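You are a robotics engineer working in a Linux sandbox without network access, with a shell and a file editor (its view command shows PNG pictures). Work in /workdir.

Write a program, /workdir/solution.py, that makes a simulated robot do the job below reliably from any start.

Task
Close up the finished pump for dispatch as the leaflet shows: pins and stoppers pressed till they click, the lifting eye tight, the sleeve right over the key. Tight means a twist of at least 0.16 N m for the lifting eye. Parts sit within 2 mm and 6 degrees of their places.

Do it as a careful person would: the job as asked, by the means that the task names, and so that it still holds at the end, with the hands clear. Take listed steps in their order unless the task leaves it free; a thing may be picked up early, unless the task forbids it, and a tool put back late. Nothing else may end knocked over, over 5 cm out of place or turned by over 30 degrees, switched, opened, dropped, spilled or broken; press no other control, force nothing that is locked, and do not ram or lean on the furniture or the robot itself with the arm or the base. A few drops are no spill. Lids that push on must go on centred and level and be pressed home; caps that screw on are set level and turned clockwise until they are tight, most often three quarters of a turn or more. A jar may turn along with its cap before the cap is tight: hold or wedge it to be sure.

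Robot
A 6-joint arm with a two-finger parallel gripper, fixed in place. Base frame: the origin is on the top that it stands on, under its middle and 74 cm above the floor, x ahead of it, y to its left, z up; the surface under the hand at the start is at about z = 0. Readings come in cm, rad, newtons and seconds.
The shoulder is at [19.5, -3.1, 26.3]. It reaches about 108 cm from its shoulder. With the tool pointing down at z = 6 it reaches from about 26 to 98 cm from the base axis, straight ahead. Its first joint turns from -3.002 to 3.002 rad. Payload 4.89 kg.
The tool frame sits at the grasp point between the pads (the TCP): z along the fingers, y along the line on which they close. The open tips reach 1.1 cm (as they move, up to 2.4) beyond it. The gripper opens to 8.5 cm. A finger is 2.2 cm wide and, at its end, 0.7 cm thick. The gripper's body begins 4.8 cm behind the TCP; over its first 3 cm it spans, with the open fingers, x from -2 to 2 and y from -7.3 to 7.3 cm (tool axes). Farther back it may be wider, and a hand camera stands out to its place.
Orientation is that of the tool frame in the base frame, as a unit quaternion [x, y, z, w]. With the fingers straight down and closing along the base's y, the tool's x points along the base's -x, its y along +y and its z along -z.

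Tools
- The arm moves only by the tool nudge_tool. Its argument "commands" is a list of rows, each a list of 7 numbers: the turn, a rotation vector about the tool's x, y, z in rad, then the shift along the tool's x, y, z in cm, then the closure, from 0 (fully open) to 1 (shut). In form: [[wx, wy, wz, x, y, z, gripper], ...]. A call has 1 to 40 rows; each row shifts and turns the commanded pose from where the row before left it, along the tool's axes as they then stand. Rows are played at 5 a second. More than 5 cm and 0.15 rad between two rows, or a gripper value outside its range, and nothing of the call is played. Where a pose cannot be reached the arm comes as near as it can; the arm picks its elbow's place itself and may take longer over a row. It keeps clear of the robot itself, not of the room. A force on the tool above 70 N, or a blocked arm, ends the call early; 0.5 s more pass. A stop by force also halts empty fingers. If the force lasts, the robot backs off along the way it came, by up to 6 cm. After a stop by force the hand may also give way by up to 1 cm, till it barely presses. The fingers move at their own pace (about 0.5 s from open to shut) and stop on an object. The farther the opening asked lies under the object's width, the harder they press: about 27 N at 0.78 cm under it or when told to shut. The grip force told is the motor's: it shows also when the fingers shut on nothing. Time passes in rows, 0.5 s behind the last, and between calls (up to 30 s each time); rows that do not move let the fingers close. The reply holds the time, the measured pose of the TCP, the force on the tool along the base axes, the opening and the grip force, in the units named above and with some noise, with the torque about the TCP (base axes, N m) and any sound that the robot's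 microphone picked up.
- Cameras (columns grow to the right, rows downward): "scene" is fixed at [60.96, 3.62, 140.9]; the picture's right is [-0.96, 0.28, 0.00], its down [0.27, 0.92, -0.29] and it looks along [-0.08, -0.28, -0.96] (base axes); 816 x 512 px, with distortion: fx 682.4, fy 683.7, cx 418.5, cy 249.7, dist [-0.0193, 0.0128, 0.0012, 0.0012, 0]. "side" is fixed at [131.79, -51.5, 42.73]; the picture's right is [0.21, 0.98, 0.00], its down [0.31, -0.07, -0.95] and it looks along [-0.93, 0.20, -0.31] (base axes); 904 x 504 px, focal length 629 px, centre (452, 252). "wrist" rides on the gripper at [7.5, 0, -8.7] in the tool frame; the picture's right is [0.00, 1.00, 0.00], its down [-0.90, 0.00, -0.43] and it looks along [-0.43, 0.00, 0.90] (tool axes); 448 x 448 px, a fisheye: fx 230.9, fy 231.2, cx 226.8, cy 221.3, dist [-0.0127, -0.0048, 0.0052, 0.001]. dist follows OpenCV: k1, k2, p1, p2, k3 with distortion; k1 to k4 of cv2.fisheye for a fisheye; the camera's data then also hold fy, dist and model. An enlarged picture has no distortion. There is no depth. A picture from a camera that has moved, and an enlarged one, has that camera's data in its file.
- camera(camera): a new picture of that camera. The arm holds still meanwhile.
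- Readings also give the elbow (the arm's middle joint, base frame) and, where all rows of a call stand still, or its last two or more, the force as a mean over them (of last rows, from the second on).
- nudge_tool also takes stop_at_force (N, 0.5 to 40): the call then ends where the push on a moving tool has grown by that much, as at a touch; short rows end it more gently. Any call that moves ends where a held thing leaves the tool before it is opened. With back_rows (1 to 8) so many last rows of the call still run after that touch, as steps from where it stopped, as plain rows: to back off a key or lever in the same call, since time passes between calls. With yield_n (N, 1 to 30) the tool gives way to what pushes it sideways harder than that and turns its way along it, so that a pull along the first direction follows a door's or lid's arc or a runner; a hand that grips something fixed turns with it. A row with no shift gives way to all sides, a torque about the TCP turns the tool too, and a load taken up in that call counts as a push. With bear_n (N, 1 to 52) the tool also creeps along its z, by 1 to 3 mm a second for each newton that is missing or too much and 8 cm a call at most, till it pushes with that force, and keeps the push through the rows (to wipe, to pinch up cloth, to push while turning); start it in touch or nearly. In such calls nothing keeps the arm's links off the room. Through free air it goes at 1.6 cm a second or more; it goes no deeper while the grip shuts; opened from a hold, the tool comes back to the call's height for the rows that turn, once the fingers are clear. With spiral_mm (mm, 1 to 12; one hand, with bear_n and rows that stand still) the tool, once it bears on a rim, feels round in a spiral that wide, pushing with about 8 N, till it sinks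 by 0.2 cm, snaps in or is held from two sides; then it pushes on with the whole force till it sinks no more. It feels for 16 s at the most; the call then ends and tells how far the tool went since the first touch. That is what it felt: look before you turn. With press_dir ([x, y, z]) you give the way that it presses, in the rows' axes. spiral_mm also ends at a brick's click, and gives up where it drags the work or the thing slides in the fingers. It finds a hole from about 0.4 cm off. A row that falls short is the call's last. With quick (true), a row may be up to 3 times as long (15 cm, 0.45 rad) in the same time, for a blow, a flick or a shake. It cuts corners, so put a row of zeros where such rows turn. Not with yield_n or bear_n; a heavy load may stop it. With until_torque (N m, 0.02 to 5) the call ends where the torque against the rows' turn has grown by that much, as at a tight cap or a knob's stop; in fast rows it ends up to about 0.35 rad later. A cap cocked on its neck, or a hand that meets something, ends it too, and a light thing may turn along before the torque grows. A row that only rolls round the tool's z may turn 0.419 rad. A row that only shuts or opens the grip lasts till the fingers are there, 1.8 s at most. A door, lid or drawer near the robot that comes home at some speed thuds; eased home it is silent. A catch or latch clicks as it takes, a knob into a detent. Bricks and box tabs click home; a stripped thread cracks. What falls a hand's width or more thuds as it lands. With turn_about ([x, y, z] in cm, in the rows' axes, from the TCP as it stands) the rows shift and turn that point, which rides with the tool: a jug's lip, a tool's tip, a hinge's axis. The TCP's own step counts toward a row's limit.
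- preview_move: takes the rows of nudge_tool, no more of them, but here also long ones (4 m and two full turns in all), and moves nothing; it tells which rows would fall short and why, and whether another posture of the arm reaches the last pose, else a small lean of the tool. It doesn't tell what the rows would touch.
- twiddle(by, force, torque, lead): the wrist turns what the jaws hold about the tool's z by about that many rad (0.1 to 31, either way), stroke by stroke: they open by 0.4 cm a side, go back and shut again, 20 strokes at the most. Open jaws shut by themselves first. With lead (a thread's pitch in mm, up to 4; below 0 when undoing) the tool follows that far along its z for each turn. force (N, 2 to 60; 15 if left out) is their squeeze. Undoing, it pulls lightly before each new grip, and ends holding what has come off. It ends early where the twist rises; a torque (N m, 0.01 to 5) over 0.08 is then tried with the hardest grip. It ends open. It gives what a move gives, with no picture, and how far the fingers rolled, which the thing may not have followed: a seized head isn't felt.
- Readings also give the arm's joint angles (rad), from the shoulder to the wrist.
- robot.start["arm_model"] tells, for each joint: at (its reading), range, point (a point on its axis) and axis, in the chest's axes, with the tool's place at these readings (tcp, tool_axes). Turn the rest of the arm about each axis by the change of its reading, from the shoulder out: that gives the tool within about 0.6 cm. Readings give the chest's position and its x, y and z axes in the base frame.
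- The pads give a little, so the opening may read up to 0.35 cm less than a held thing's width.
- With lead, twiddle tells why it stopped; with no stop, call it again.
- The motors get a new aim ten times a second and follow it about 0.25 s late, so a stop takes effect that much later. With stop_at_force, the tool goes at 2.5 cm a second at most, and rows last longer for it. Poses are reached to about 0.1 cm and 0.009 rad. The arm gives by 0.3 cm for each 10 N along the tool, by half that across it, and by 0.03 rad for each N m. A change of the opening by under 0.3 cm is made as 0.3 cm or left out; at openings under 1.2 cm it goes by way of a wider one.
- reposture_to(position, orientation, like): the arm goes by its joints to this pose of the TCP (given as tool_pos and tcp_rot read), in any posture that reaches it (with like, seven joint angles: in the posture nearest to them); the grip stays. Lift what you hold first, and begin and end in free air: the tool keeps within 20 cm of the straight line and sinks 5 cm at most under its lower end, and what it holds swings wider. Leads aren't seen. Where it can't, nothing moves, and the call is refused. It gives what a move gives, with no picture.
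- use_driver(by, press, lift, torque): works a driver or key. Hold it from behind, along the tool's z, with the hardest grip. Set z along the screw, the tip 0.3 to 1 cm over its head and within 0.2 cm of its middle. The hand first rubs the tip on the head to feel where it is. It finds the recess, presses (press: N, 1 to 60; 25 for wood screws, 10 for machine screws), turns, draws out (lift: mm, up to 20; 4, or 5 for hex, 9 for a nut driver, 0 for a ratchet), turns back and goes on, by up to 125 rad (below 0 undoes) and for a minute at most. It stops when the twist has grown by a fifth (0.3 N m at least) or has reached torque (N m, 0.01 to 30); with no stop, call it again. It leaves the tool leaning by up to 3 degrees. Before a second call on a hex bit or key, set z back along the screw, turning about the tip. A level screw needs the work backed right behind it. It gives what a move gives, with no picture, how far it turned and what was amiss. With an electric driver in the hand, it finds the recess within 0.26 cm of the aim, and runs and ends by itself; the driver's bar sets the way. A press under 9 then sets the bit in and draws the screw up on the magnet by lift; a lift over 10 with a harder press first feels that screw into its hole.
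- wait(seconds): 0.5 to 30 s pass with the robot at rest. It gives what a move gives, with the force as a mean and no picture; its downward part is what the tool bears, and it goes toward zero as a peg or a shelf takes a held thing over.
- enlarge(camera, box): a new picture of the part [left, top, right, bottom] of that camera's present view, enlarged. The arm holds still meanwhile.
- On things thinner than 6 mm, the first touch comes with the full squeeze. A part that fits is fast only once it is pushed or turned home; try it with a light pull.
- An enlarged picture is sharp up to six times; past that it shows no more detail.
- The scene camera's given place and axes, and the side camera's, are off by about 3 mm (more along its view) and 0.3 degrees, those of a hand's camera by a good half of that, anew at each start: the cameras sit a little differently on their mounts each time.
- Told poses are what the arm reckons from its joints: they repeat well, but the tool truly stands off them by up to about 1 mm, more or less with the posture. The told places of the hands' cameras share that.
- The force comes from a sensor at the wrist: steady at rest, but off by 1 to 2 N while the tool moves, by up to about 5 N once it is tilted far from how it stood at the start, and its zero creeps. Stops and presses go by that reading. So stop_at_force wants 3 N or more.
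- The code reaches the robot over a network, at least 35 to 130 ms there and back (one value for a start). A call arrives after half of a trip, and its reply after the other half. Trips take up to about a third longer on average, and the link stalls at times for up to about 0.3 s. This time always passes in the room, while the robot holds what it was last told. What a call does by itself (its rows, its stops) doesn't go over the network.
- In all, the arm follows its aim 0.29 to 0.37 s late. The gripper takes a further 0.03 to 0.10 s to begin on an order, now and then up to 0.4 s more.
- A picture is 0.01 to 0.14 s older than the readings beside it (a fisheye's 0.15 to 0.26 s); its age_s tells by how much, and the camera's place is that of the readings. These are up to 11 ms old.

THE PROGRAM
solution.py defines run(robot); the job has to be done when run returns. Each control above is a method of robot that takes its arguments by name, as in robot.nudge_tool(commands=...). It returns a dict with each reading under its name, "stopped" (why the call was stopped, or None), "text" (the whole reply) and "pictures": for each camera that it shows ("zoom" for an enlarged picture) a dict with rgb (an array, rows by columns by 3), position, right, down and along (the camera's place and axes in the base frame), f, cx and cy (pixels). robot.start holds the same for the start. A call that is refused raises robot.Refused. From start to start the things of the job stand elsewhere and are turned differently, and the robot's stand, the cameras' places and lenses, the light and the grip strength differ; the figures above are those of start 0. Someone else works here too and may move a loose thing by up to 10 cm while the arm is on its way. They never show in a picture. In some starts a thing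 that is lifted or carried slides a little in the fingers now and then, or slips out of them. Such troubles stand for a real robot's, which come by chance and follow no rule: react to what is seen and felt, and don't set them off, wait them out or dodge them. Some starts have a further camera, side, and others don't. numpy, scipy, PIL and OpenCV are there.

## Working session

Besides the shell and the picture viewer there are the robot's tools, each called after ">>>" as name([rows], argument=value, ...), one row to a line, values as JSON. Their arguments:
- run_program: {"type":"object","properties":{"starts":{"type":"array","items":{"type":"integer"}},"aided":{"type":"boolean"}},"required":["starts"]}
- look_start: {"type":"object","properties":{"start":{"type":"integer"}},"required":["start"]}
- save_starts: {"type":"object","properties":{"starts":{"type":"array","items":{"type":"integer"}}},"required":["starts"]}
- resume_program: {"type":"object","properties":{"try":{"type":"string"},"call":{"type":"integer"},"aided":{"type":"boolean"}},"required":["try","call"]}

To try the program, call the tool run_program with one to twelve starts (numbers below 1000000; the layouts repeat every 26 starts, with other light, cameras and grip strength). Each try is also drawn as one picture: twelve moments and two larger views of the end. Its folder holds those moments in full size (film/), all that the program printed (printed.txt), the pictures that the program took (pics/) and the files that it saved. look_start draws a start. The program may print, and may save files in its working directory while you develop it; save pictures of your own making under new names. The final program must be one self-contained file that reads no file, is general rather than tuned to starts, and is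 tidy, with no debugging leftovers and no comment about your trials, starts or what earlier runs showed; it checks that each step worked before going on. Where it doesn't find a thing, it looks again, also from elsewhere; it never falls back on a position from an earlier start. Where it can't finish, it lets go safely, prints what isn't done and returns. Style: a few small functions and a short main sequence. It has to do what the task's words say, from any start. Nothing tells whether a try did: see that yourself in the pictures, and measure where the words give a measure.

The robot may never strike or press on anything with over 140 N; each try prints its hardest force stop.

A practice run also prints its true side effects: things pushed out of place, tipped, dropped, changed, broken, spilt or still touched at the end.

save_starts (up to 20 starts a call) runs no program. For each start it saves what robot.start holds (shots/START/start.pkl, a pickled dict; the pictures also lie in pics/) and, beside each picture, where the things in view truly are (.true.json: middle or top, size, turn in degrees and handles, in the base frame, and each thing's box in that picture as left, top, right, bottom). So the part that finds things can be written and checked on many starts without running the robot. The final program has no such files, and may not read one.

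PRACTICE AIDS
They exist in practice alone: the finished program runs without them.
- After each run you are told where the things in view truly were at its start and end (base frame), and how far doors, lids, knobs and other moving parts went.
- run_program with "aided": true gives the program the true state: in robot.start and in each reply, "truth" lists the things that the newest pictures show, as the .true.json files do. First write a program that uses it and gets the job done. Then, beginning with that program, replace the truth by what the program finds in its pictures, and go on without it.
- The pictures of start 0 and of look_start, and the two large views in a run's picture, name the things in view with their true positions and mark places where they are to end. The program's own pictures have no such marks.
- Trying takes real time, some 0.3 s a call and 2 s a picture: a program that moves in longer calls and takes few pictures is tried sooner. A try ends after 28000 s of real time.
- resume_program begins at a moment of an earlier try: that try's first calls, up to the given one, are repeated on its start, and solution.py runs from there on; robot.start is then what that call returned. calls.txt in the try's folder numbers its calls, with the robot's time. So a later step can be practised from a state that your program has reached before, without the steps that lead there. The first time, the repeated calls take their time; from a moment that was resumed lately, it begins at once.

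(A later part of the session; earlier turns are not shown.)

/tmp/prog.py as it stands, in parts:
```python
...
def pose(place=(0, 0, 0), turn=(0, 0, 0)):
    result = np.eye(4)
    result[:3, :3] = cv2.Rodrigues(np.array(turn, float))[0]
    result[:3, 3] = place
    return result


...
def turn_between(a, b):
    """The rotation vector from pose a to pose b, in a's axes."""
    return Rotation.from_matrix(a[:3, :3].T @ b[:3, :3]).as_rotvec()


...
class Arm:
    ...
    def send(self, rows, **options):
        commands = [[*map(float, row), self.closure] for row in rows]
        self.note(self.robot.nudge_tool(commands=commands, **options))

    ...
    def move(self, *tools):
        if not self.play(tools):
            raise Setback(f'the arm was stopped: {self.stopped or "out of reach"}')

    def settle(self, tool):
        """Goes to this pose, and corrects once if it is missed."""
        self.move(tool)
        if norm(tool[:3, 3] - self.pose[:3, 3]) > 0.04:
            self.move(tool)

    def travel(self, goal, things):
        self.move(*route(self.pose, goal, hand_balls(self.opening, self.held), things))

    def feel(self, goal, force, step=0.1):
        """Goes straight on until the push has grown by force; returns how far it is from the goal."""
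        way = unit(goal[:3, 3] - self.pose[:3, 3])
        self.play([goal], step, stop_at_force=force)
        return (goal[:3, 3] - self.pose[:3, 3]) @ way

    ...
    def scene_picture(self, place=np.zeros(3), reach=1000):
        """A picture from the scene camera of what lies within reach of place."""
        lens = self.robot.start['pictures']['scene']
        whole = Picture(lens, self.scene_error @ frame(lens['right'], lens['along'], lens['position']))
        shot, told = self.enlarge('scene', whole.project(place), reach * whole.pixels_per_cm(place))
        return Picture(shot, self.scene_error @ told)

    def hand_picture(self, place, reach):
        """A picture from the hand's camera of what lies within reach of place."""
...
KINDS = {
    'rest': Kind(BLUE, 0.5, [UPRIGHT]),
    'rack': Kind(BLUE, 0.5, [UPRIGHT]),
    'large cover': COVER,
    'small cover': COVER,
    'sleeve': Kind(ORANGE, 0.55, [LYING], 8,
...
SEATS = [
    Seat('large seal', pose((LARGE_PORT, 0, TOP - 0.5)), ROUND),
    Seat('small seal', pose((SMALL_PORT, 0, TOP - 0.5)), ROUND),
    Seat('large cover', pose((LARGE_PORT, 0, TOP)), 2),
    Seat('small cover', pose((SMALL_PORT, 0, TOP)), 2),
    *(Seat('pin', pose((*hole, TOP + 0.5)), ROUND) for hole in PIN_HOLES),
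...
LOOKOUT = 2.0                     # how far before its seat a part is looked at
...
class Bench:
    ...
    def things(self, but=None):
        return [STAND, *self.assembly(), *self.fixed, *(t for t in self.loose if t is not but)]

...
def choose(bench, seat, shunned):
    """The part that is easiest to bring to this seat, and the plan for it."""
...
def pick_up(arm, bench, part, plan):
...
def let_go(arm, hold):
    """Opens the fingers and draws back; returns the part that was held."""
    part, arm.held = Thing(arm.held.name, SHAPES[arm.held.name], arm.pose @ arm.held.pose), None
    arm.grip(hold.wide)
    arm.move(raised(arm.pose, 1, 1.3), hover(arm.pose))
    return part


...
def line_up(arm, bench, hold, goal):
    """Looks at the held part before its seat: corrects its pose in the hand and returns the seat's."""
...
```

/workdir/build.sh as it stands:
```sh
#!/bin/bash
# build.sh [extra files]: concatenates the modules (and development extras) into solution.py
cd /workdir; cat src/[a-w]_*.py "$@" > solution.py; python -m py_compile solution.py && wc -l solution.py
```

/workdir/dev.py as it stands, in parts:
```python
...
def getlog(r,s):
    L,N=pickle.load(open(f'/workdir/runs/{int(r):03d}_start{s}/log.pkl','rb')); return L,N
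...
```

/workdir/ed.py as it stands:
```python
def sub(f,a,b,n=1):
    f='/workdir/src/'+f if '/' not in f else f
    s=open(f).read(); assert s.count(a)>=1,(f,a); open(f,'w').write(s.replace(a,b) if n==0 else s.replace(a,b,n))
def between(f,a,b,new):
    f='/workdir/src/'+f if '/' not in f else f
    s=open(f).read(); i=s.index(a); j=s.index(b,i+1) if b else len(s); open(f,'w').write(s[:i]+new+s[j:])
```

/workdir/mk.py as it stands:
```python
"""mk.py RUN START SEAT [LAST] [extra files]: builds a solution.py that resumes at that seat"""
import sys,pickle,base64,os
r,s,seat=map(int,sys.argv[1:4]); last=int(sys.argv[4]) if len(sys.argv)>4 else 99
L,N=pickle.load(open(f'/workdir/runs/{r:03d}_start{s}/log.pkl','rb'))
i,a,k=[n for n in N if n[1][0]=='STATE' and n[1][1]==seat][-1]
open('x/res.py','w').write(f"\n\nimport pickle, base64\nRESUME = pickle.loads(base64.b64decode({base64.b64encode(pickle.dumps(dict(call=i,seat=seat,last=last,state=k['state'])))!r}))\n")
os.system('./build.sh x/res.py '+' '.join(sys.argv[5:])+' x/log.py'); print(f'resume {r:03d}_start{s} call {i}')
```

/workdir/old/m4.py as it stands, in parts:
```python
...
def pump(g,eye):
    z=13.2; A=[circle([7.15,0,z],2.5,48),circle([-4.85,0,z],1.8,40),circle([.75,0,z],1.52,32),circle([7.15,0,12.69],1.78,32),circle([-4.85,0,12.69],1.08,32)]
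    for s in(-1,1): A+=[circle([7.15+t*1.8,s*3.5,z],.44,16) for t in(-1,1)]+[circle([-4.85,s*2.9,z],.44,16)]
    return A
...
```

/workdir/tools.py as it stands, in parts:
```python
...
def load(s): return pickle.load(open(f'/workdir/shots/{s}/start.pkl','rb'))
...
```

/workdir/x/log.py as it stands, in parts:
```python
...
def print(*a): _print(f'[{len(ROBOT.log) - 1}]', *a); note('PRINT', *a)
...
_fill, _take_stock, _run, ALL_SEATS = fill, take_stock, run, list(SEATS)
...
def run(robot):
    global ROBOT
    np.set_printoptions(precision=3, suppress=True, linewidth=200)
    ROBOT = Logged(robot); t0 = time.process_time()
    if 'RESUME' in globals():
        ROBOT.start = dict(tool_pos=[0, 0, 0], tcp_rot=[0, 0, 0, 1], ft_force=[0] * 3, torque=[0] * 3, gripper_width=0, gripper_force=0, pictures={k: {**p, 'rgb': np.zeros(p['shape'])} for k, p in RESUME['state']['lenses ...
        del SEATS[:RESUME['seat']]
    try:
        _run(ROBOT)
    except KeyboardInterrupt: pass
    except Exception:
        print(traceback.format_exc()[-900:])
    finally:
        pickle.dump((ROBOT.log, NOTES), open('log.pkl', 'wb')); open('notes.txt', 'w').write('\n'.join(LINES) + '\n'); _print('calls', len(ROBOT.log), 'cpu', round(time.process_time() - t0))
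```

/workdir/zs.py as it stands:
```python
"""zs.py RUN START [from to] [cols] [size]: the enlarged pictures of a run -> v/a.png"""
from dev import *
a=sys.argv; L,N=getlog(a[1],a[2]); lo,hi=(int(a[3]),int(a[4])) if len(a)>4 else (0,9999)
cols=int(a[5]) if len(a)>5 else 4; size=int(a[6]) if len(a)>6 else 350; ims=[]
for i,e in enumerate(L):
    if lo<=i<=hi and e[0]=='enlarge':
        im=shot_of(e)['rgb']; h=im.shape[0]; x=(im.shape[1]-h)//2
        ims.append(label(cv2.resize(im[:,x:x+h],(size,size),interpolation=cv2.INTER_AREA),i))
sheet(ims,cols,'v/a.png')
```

View /workdir/v/a.png

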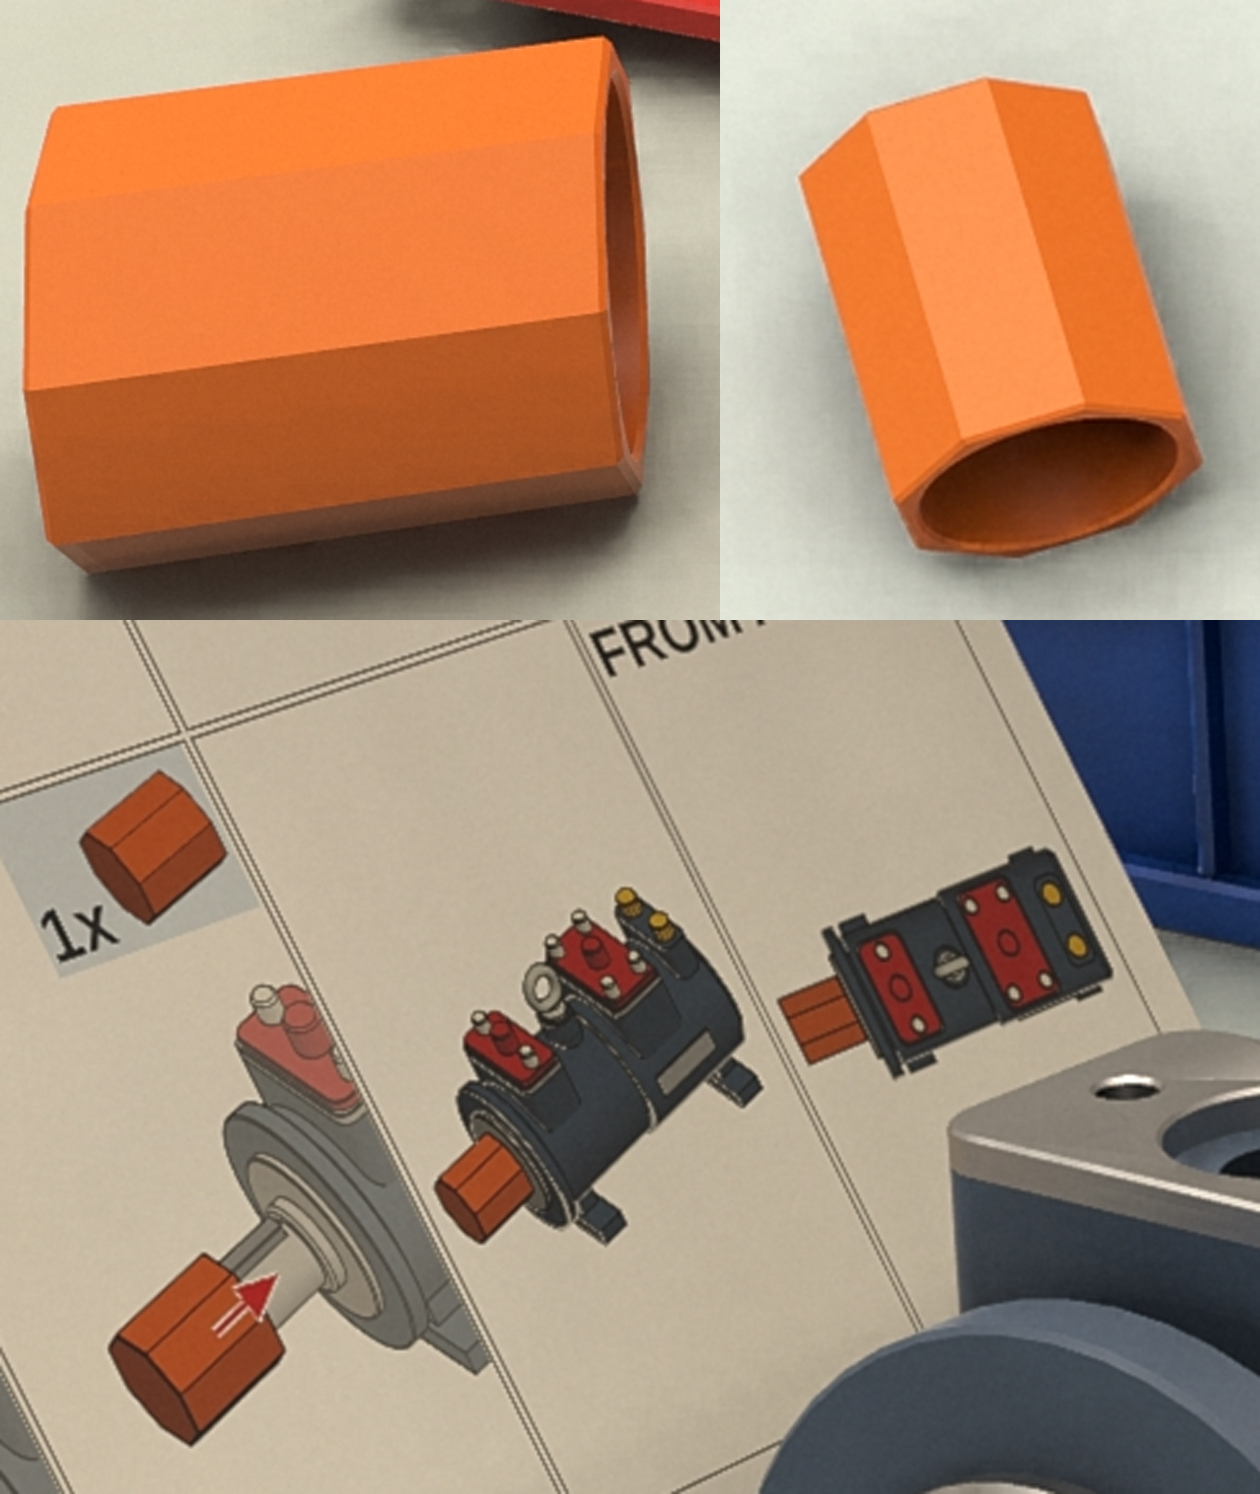

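```bash
cd /workdir && python - <<'E'
from ed import *
sub('x/log.py',"    try:\n        _run(ROBOT)","    if 'ONLY' in globals(): SEATS[:] = [ALL_SEATS[i] for i in ONLY]\n    try:\n        _run(ROBOT)")
E
cat > x/e4.py <<'E'


def say(arm, t):
    r = [e for e in ROBOT.log if e[0] == 'nudge_tool'][-1][2]; print(t, r.get('mean force', r['ft_force']), r['torque'], r['gripper_width'], arm.stopped and arm.stopped[:60])
def true(arm, bench, name):
    arm.scene_picture(bench.pump.centre, 25)
    for t in ROBOT.log[-1][2].get('truth', []):
        if name in t['name']: print('   TRUTH', t['name'], t['centre'], t['yaw'], t['tilt'])
def experiment(arm, bench):
    _fill(arm, bench, SEATS[13])
    part, plan = choose(bench, SEATS[14], [])
    pick_up(arm, bench, part, plan); say(arm, 'up')
    kind = KINDS['sleeve']; goal = plan.goal
    def tool_at(out): return goal @ pose(out * Z) @ inv(arm.held.pose)
    def where(t): say(arm, t); print('   ', (inv(goal) @ arm.pose @ arm.held.pose)[:3, 3], turn_between(goal, arm.pose @ arm.held.pose))
    arm.travel(tool_at(kind.entry + LOOKOUT), bench.things())
    goal = line_up(arm, bench, plan.hold, goal); print(goal)
    arm.settle(tool_at(kind.entry + 0.5)); where('before')
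    arm.feel(tool_at(1.5), 8, 0.3); where('1.5'); true(arm, bench, 'sleeve')
    for out in (1.2, 1.0, 0.8, 0.6, 0.4, 0.2, 0, -0.2):
        arm.move(tool_at(out)); arm.send(np.zeros((3, 6))); where(out)
        if norm(arm.force) > 14: break
    true(arm, bench, 'sleeve')
    arm.move(tool_at(1.5))
    for k in range(2):
        arm.send(np.zeros((15, 6)), bear_n=8, yield_n=2, press_dir=[*map(float, -goal[:3, 2] @ arm.pose[:3, :3])]); arm.aim = arm.pose; where('bear')
    true(arm, bench, 'sleeve')
    arm.hand_picture(goal[:3, 3], 6)
    let_go(arm, plan.hold); arm.hand_picture(goal[:3, 3], 6)
    true(arm, bench, 'sleeve'); true(arm, bench, 'key')
E
python mk.py 17 7 0 99 x/e4.py
```

```text
1486 solution.py
resume 017_start7 call 41
```

>>> resume_program(try="017_start7", call=41, aided=true)

```text
start 7: the program ran to its end; ended at 182 s after 56 calls; force stops 0; side effects: none; picture: runs/022_start7/film.png
truly, at the start (base frame, cm): large port seal middle [46.3, -15.4, 1.7], turned -11.0 degrees; large port cover middle [30.5, -13.1, 1.5], turned 153.0 degrees; small port seal middle [52.6, -16.6, 1.7], turned -11.0 degrees; small port cover middle [55.0, 11.5, 1.5], turned -101.0 degrees; shaft key middle [57.5, -17.6, 1.9], turned -11.0 degrees; shaft sleeve middle [33.4, 6.5, 2.5], turned -98.0 degrees; push pin middle [63.6, -14.1, 0.7], turned 84.0 degrees; push pin middle [80.4, -20.8, 1.9], turned 1.0 degrees; push pin middle [84.2, -20.7, 1.9], turned 1.0 degrees; push pin middle [79.9, -9.9, 0.7], turned 128.0 degrees; push pin middle [69.0, -21.2, 0.7], turned -75.0 degrees; push pin middle [77.5, -0.7, 0.7], turned 131.0 degrees; dust stopper middle [71.4, 5.1, 1.1], turned 33.0 degrees; dust stopper middle [84.3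, -0.3, 1.1], turned 3.0 degrees; lifting eye middle [88.0, -18.7, 3.6], turned 91.0 degrees; seal rest middle [51.4, -16.4, 0.7], turned -11.0 degrees
truly, at the end (base frame, cm): large port seal middle [46.3, -15.4, 1.7], turned -11.0 degrees; large port cover middle [30.5, -13.1, 1.5], turned 153.0 degrees; small port seal middle [52.6, -16.6, 1.7], turned -11.0 degrees; small port cover middle [55.0, 11.5, 1.5], turned -101.0 degrees; shaft key middle [41.8, -4.5, 7.8], turned -1.0 degrees; shaft sleeve middle [41.8, -4.5, 6.1], turned -1.0 degrees; push pin middle [63.6, -14.1, 0.7], turned 84.0 degrees; push pin middle [80.4, -20.8, 1.9], turned 1.0 degrees; push pin middle [84.2, -20.7, 1.9], turned 1.0 degrees; push pin middle [79.9, -9.9, 0.7], turned 128.0 degrees; push pin middle [69.0, -21.2, 0.7], turned -75.0 degrees; push pin middle [77.5, -0.7, 0.7], turned 131.0 degrees; dust stopper middle [71.4, 5.1, 1.1], turned 33.0 degrees; dust stopper middle [84.3, -0.3, 1.1], turned 3.0 degrees; lifting eye middle [88.0, -18.7, 3.6], turned 91.0 degrees; seal rest middle [51.4, -16.4, 0.7], turned -11.0 degrees
[64] up [0.8, -1.4, -1.1] [0.17, 0.11, -0.02] 4.99 None
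[66] [[ 0.001 -0.001 -1.    45.032]
 [ 0.707 -0.707  0.002 -4.466]
 [-0.707 -0.707 -0.     6.231]
 [ 0.     0.     0.     1.   ]]
[68] before [-1.3, 2.1, 1.3] [-0.33, -0.06, -0.23] 4.99 None
[68]     [-0.07  -0.008  6.424] [0.001 0.002 0.001]
[69] 1.5 [-1.2, 1.5, 1.4] [-0.29, -0.06, -0.2] 4.99 None
[69]     [-0.07   0.008  1.524] [0.001 0.002 0.001]
[70]    TRUTH shaft sleeve [40.5, -4.5, 6.2] 0.0 45
[72] 1.2 [-1.25, 1.83, 1.34] [-0.29, -0.08, -0.21] 4.99 None
[72]     [-0.055  0.008  1.174] [0.001 0.002 0.001]
[74] 1.0 [-1.19, 1.86, 1.44] [-0.32, -0.06, -0.22] 4.99 None
[74]     [ 0.03  -0.006  0.964] [0.001 0.002 0.001]
[76] 0.8 [-1.68, 2.05, 1.17] [-0.32, -0.12, -0.27] 4.99 None
[76]     [-0.013  0.022  0.844] [0.001 0.002 0.001]
[78] 0.6 [-1.48, 1.22, 1.61] [-0.3, -0.13, -0.29] 4.99 None
[78]     [ 0.026 -0.001  0.603] [-0.001  0.004  0.002]
[80] 0.4 [-1.84, 2.39, 1.42] [-0.38, -0.1, -0.27] 4.99 None
[80]     [-0.005  0.071  0.424] [0.001 0.002 0.001]
[82] 0.2 [-1.41, 1.32, 0.79] [-0.35, -0.07, -0.28] 4.99 None
[82]     [-0.047 -0.028  0.194] [0.001 0.002 0.001]
[84] 0 [-7.25, 0.14, 0.27] [-0.28, -0.17, -0.21] 4.99 None
[84]     [-0.016 -0.034  0.135] [-0.001  0.002  0.001]
[86] -0.2 [-20.77, 0.58, 1.99] [-0.28, -0.33, -0.15] 4.99 None
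[86]     [ 0.003 -0.037  0.117] [-0.005  0.    -0.001]
[87]    TRUTH shaft sleeve [41.9, -4.4, 6.2] 0.0 45
[89] bear [-4.2, 1.33, 1.8] [-0.31, -0.15, -0.12] 4.99 None
[89]     [0.022 0.052 0.106] [-0.002  0.001  0.002]
[90] bear [-7.77, 1.29, 2.38] [-0.34, -0.13, -0.1] 4.99 None
[90]     [0.029 0.059 0.106] [-0.002  0.001  0.002]
[91]    TRUTH shaft sleeve [41.9, -4.5, 6.2] 0.0 45
[96]    TRUTH shaft sleeve [41.8, -4.5, 6.1] -1.0 21
[97]    TRUTH shaft key [41.8, -4.5, 7.8] -1.0 0
calls 98 cpu 2
```

```bash
cd /workdir && grep -h -n "seal" runs/01[3-9]_start7/notes.txt | cut -c1-170 | tail -30; for r in 17 18 19; do echo $r; grep -c . runs/0${r}_start7/notes.txt; done
```

```text
8:[24] confirm large seal 0.97 [ 46.24 -15.37   1.64]
9:[25] confirm small seal 0.96 [ 52.5  -16.59   1.64]
22:[41] STATE 0 large seal 53
23:[41] PLAN large seal 1.3 True [ 46.24 -15.37   1.64] tilts [15. 15.]
24:[44] hover large seal 0.95 [ 0.   -0.03  0.  ]
26:[51] line large seal 0.41 hand [-0.04  0.04  0.06] [-0.01  0.03  0.04] pump [ 0.07 -0.01  0.05]
28:[56] inspect large seal 0.69 [-0.09  0.06  0.06] [-0.01 -0.02  0.01]
29:[56] STATE 1 small seal 55
30:[56] PLAN small seal 1.59 True [ 52.5  -16.59   1.64] tilts [30. 30.]
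31:[59] hover small seal 0.95 [-0.   -0.09 -0.  ]
33:[66] line small seal 0.89 hand [0.03 0.08 0.01] [-0.01 -0.02 -0.03] pump [ 0.03  0.02 -0.  ]
35:[72] inspect small seal 0.93 [0.04 0.11 0.11] [-0.02  0.   -0.  ]
1:[44] hover large seal 0.96 [-0.01 -0.03  0.01]
17
76
18
13
19grep: runs/019_start7/notes.txt: No such file or directory
```

```bash
cd /workdir && python zs.py 17 7 50 73 3 448
```

```text
(no output)
```

View /workdir/v/a.png

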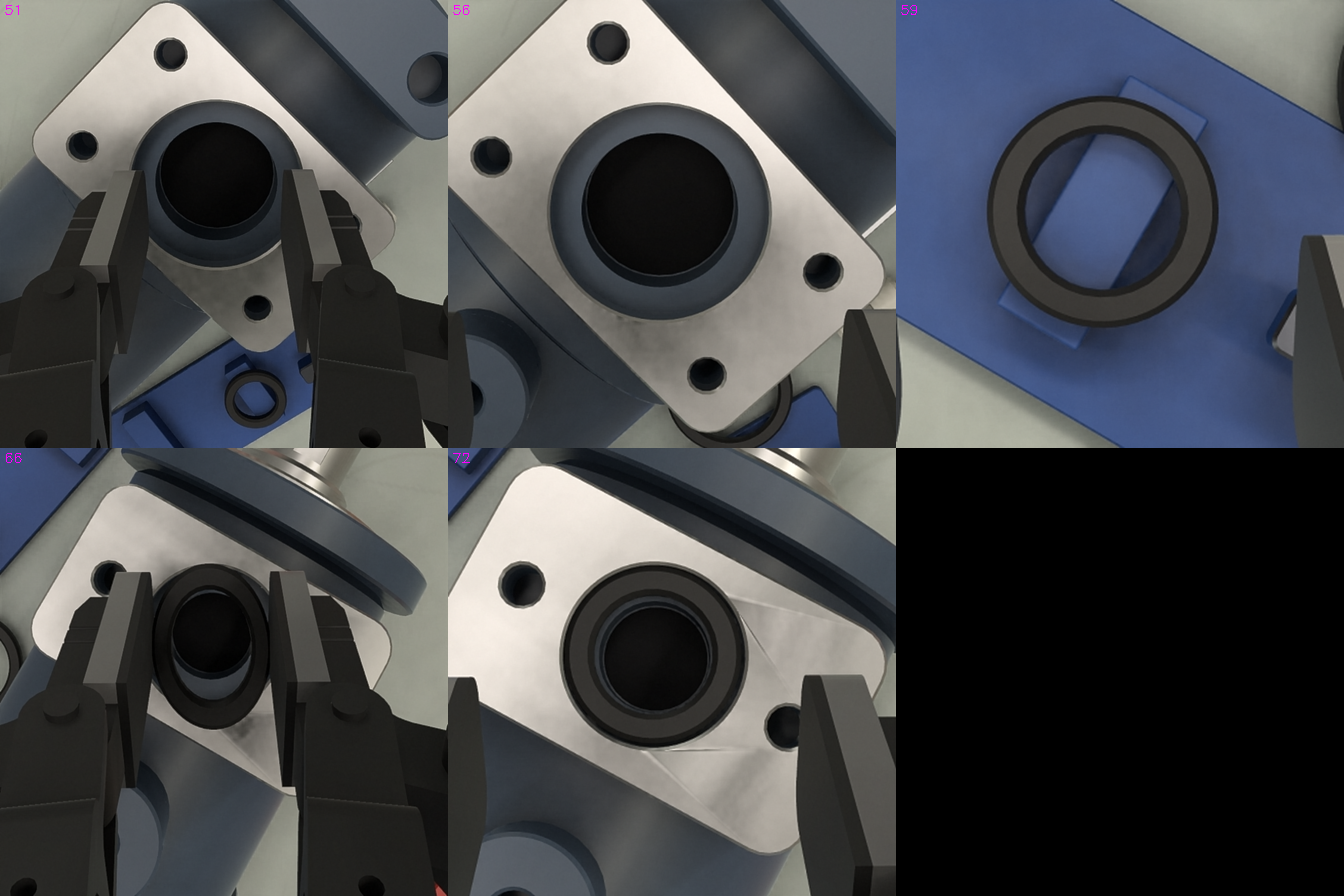

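```bash
cd /workdir && python - <<'E'
from dev import *
L,N=getlog(22,7)
print(L[80][2]['text'])
d=pickle.load(open('shots/7/start.pkl','rb'))
for j in d['arm_model']['joints'] if isinstance(d['arm_model'],dict) and 'joints' in d['arm_model'] else [d['arm_model']]: print(j)
E
```

```text
t: 162.7
tool_pos: [41.13, -5.41, 7.06]
tcp_rot: [0.052, 0.916, 0.382, 0.115]
ft_force: [-1.6, 2.3, 1.4]
mean force: [-1.84, 2.39, 1.42]
torque: [-0.38, -0.1, -0.27]
gripper_width: 4.99
gripper_force: 29.2
joint angles: [-1.025, 0.33, 0.0, 2.505, 2.244, 0.962, -1.103]
elbow: [13.71, -11.4, 66.5]
joints allow a turn about the tool's z of: [4.014, -1.92]
chest position: [0.01, -0.0, 26.31]
chest axes: [[1.0, 0.0, 0.0], [0.0, 1.0, 0.0], [0.0, 0.0, 1.0]]
{'at': [-1.16187, 0.04014, 0.0, 1.84202, 1.88321, 1.57202, -1.16309], 'range': [[-2.96706, 2.96706], [-1.65806, 1.95477], [0.0, 0.0], [0.03491, 2.86234], [-1.15192, 4.76475], [-2.96706, 2.96706], [-3.05433, 3.05433]], 'point': [[6.0, 0.0, 0.0], [18.66, 5.49, 0.0], [18.66, 5.49, 0.0], [7.32, -1.29, 42.47], [22.16, -35.52, 30.46], [33.81, -30.47, 30.46], [37.78, -39.66, 20.47]], 'axis': [[0.0, 0.0, 1.0], [0.9175, 0.3977, 0.0], [0.0, 0.0, 0.0], [0.9175, 0.3977, 0.0], [-0.9175, -0.3977, 0.0], [-0.3977, 0.9175, -0.001], [-0.0007, -0.0015, -1.0]], 'slides': [False, False, False, False, False, False, False], 'tcp': [37.77, -39.68, 6.26], 'tool_axes': [[-1.0, -0.0012, 0.0007], [-0.0012, 1.0, -0.0015], [-0.0007, -0.0015, -1.0]]}
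```

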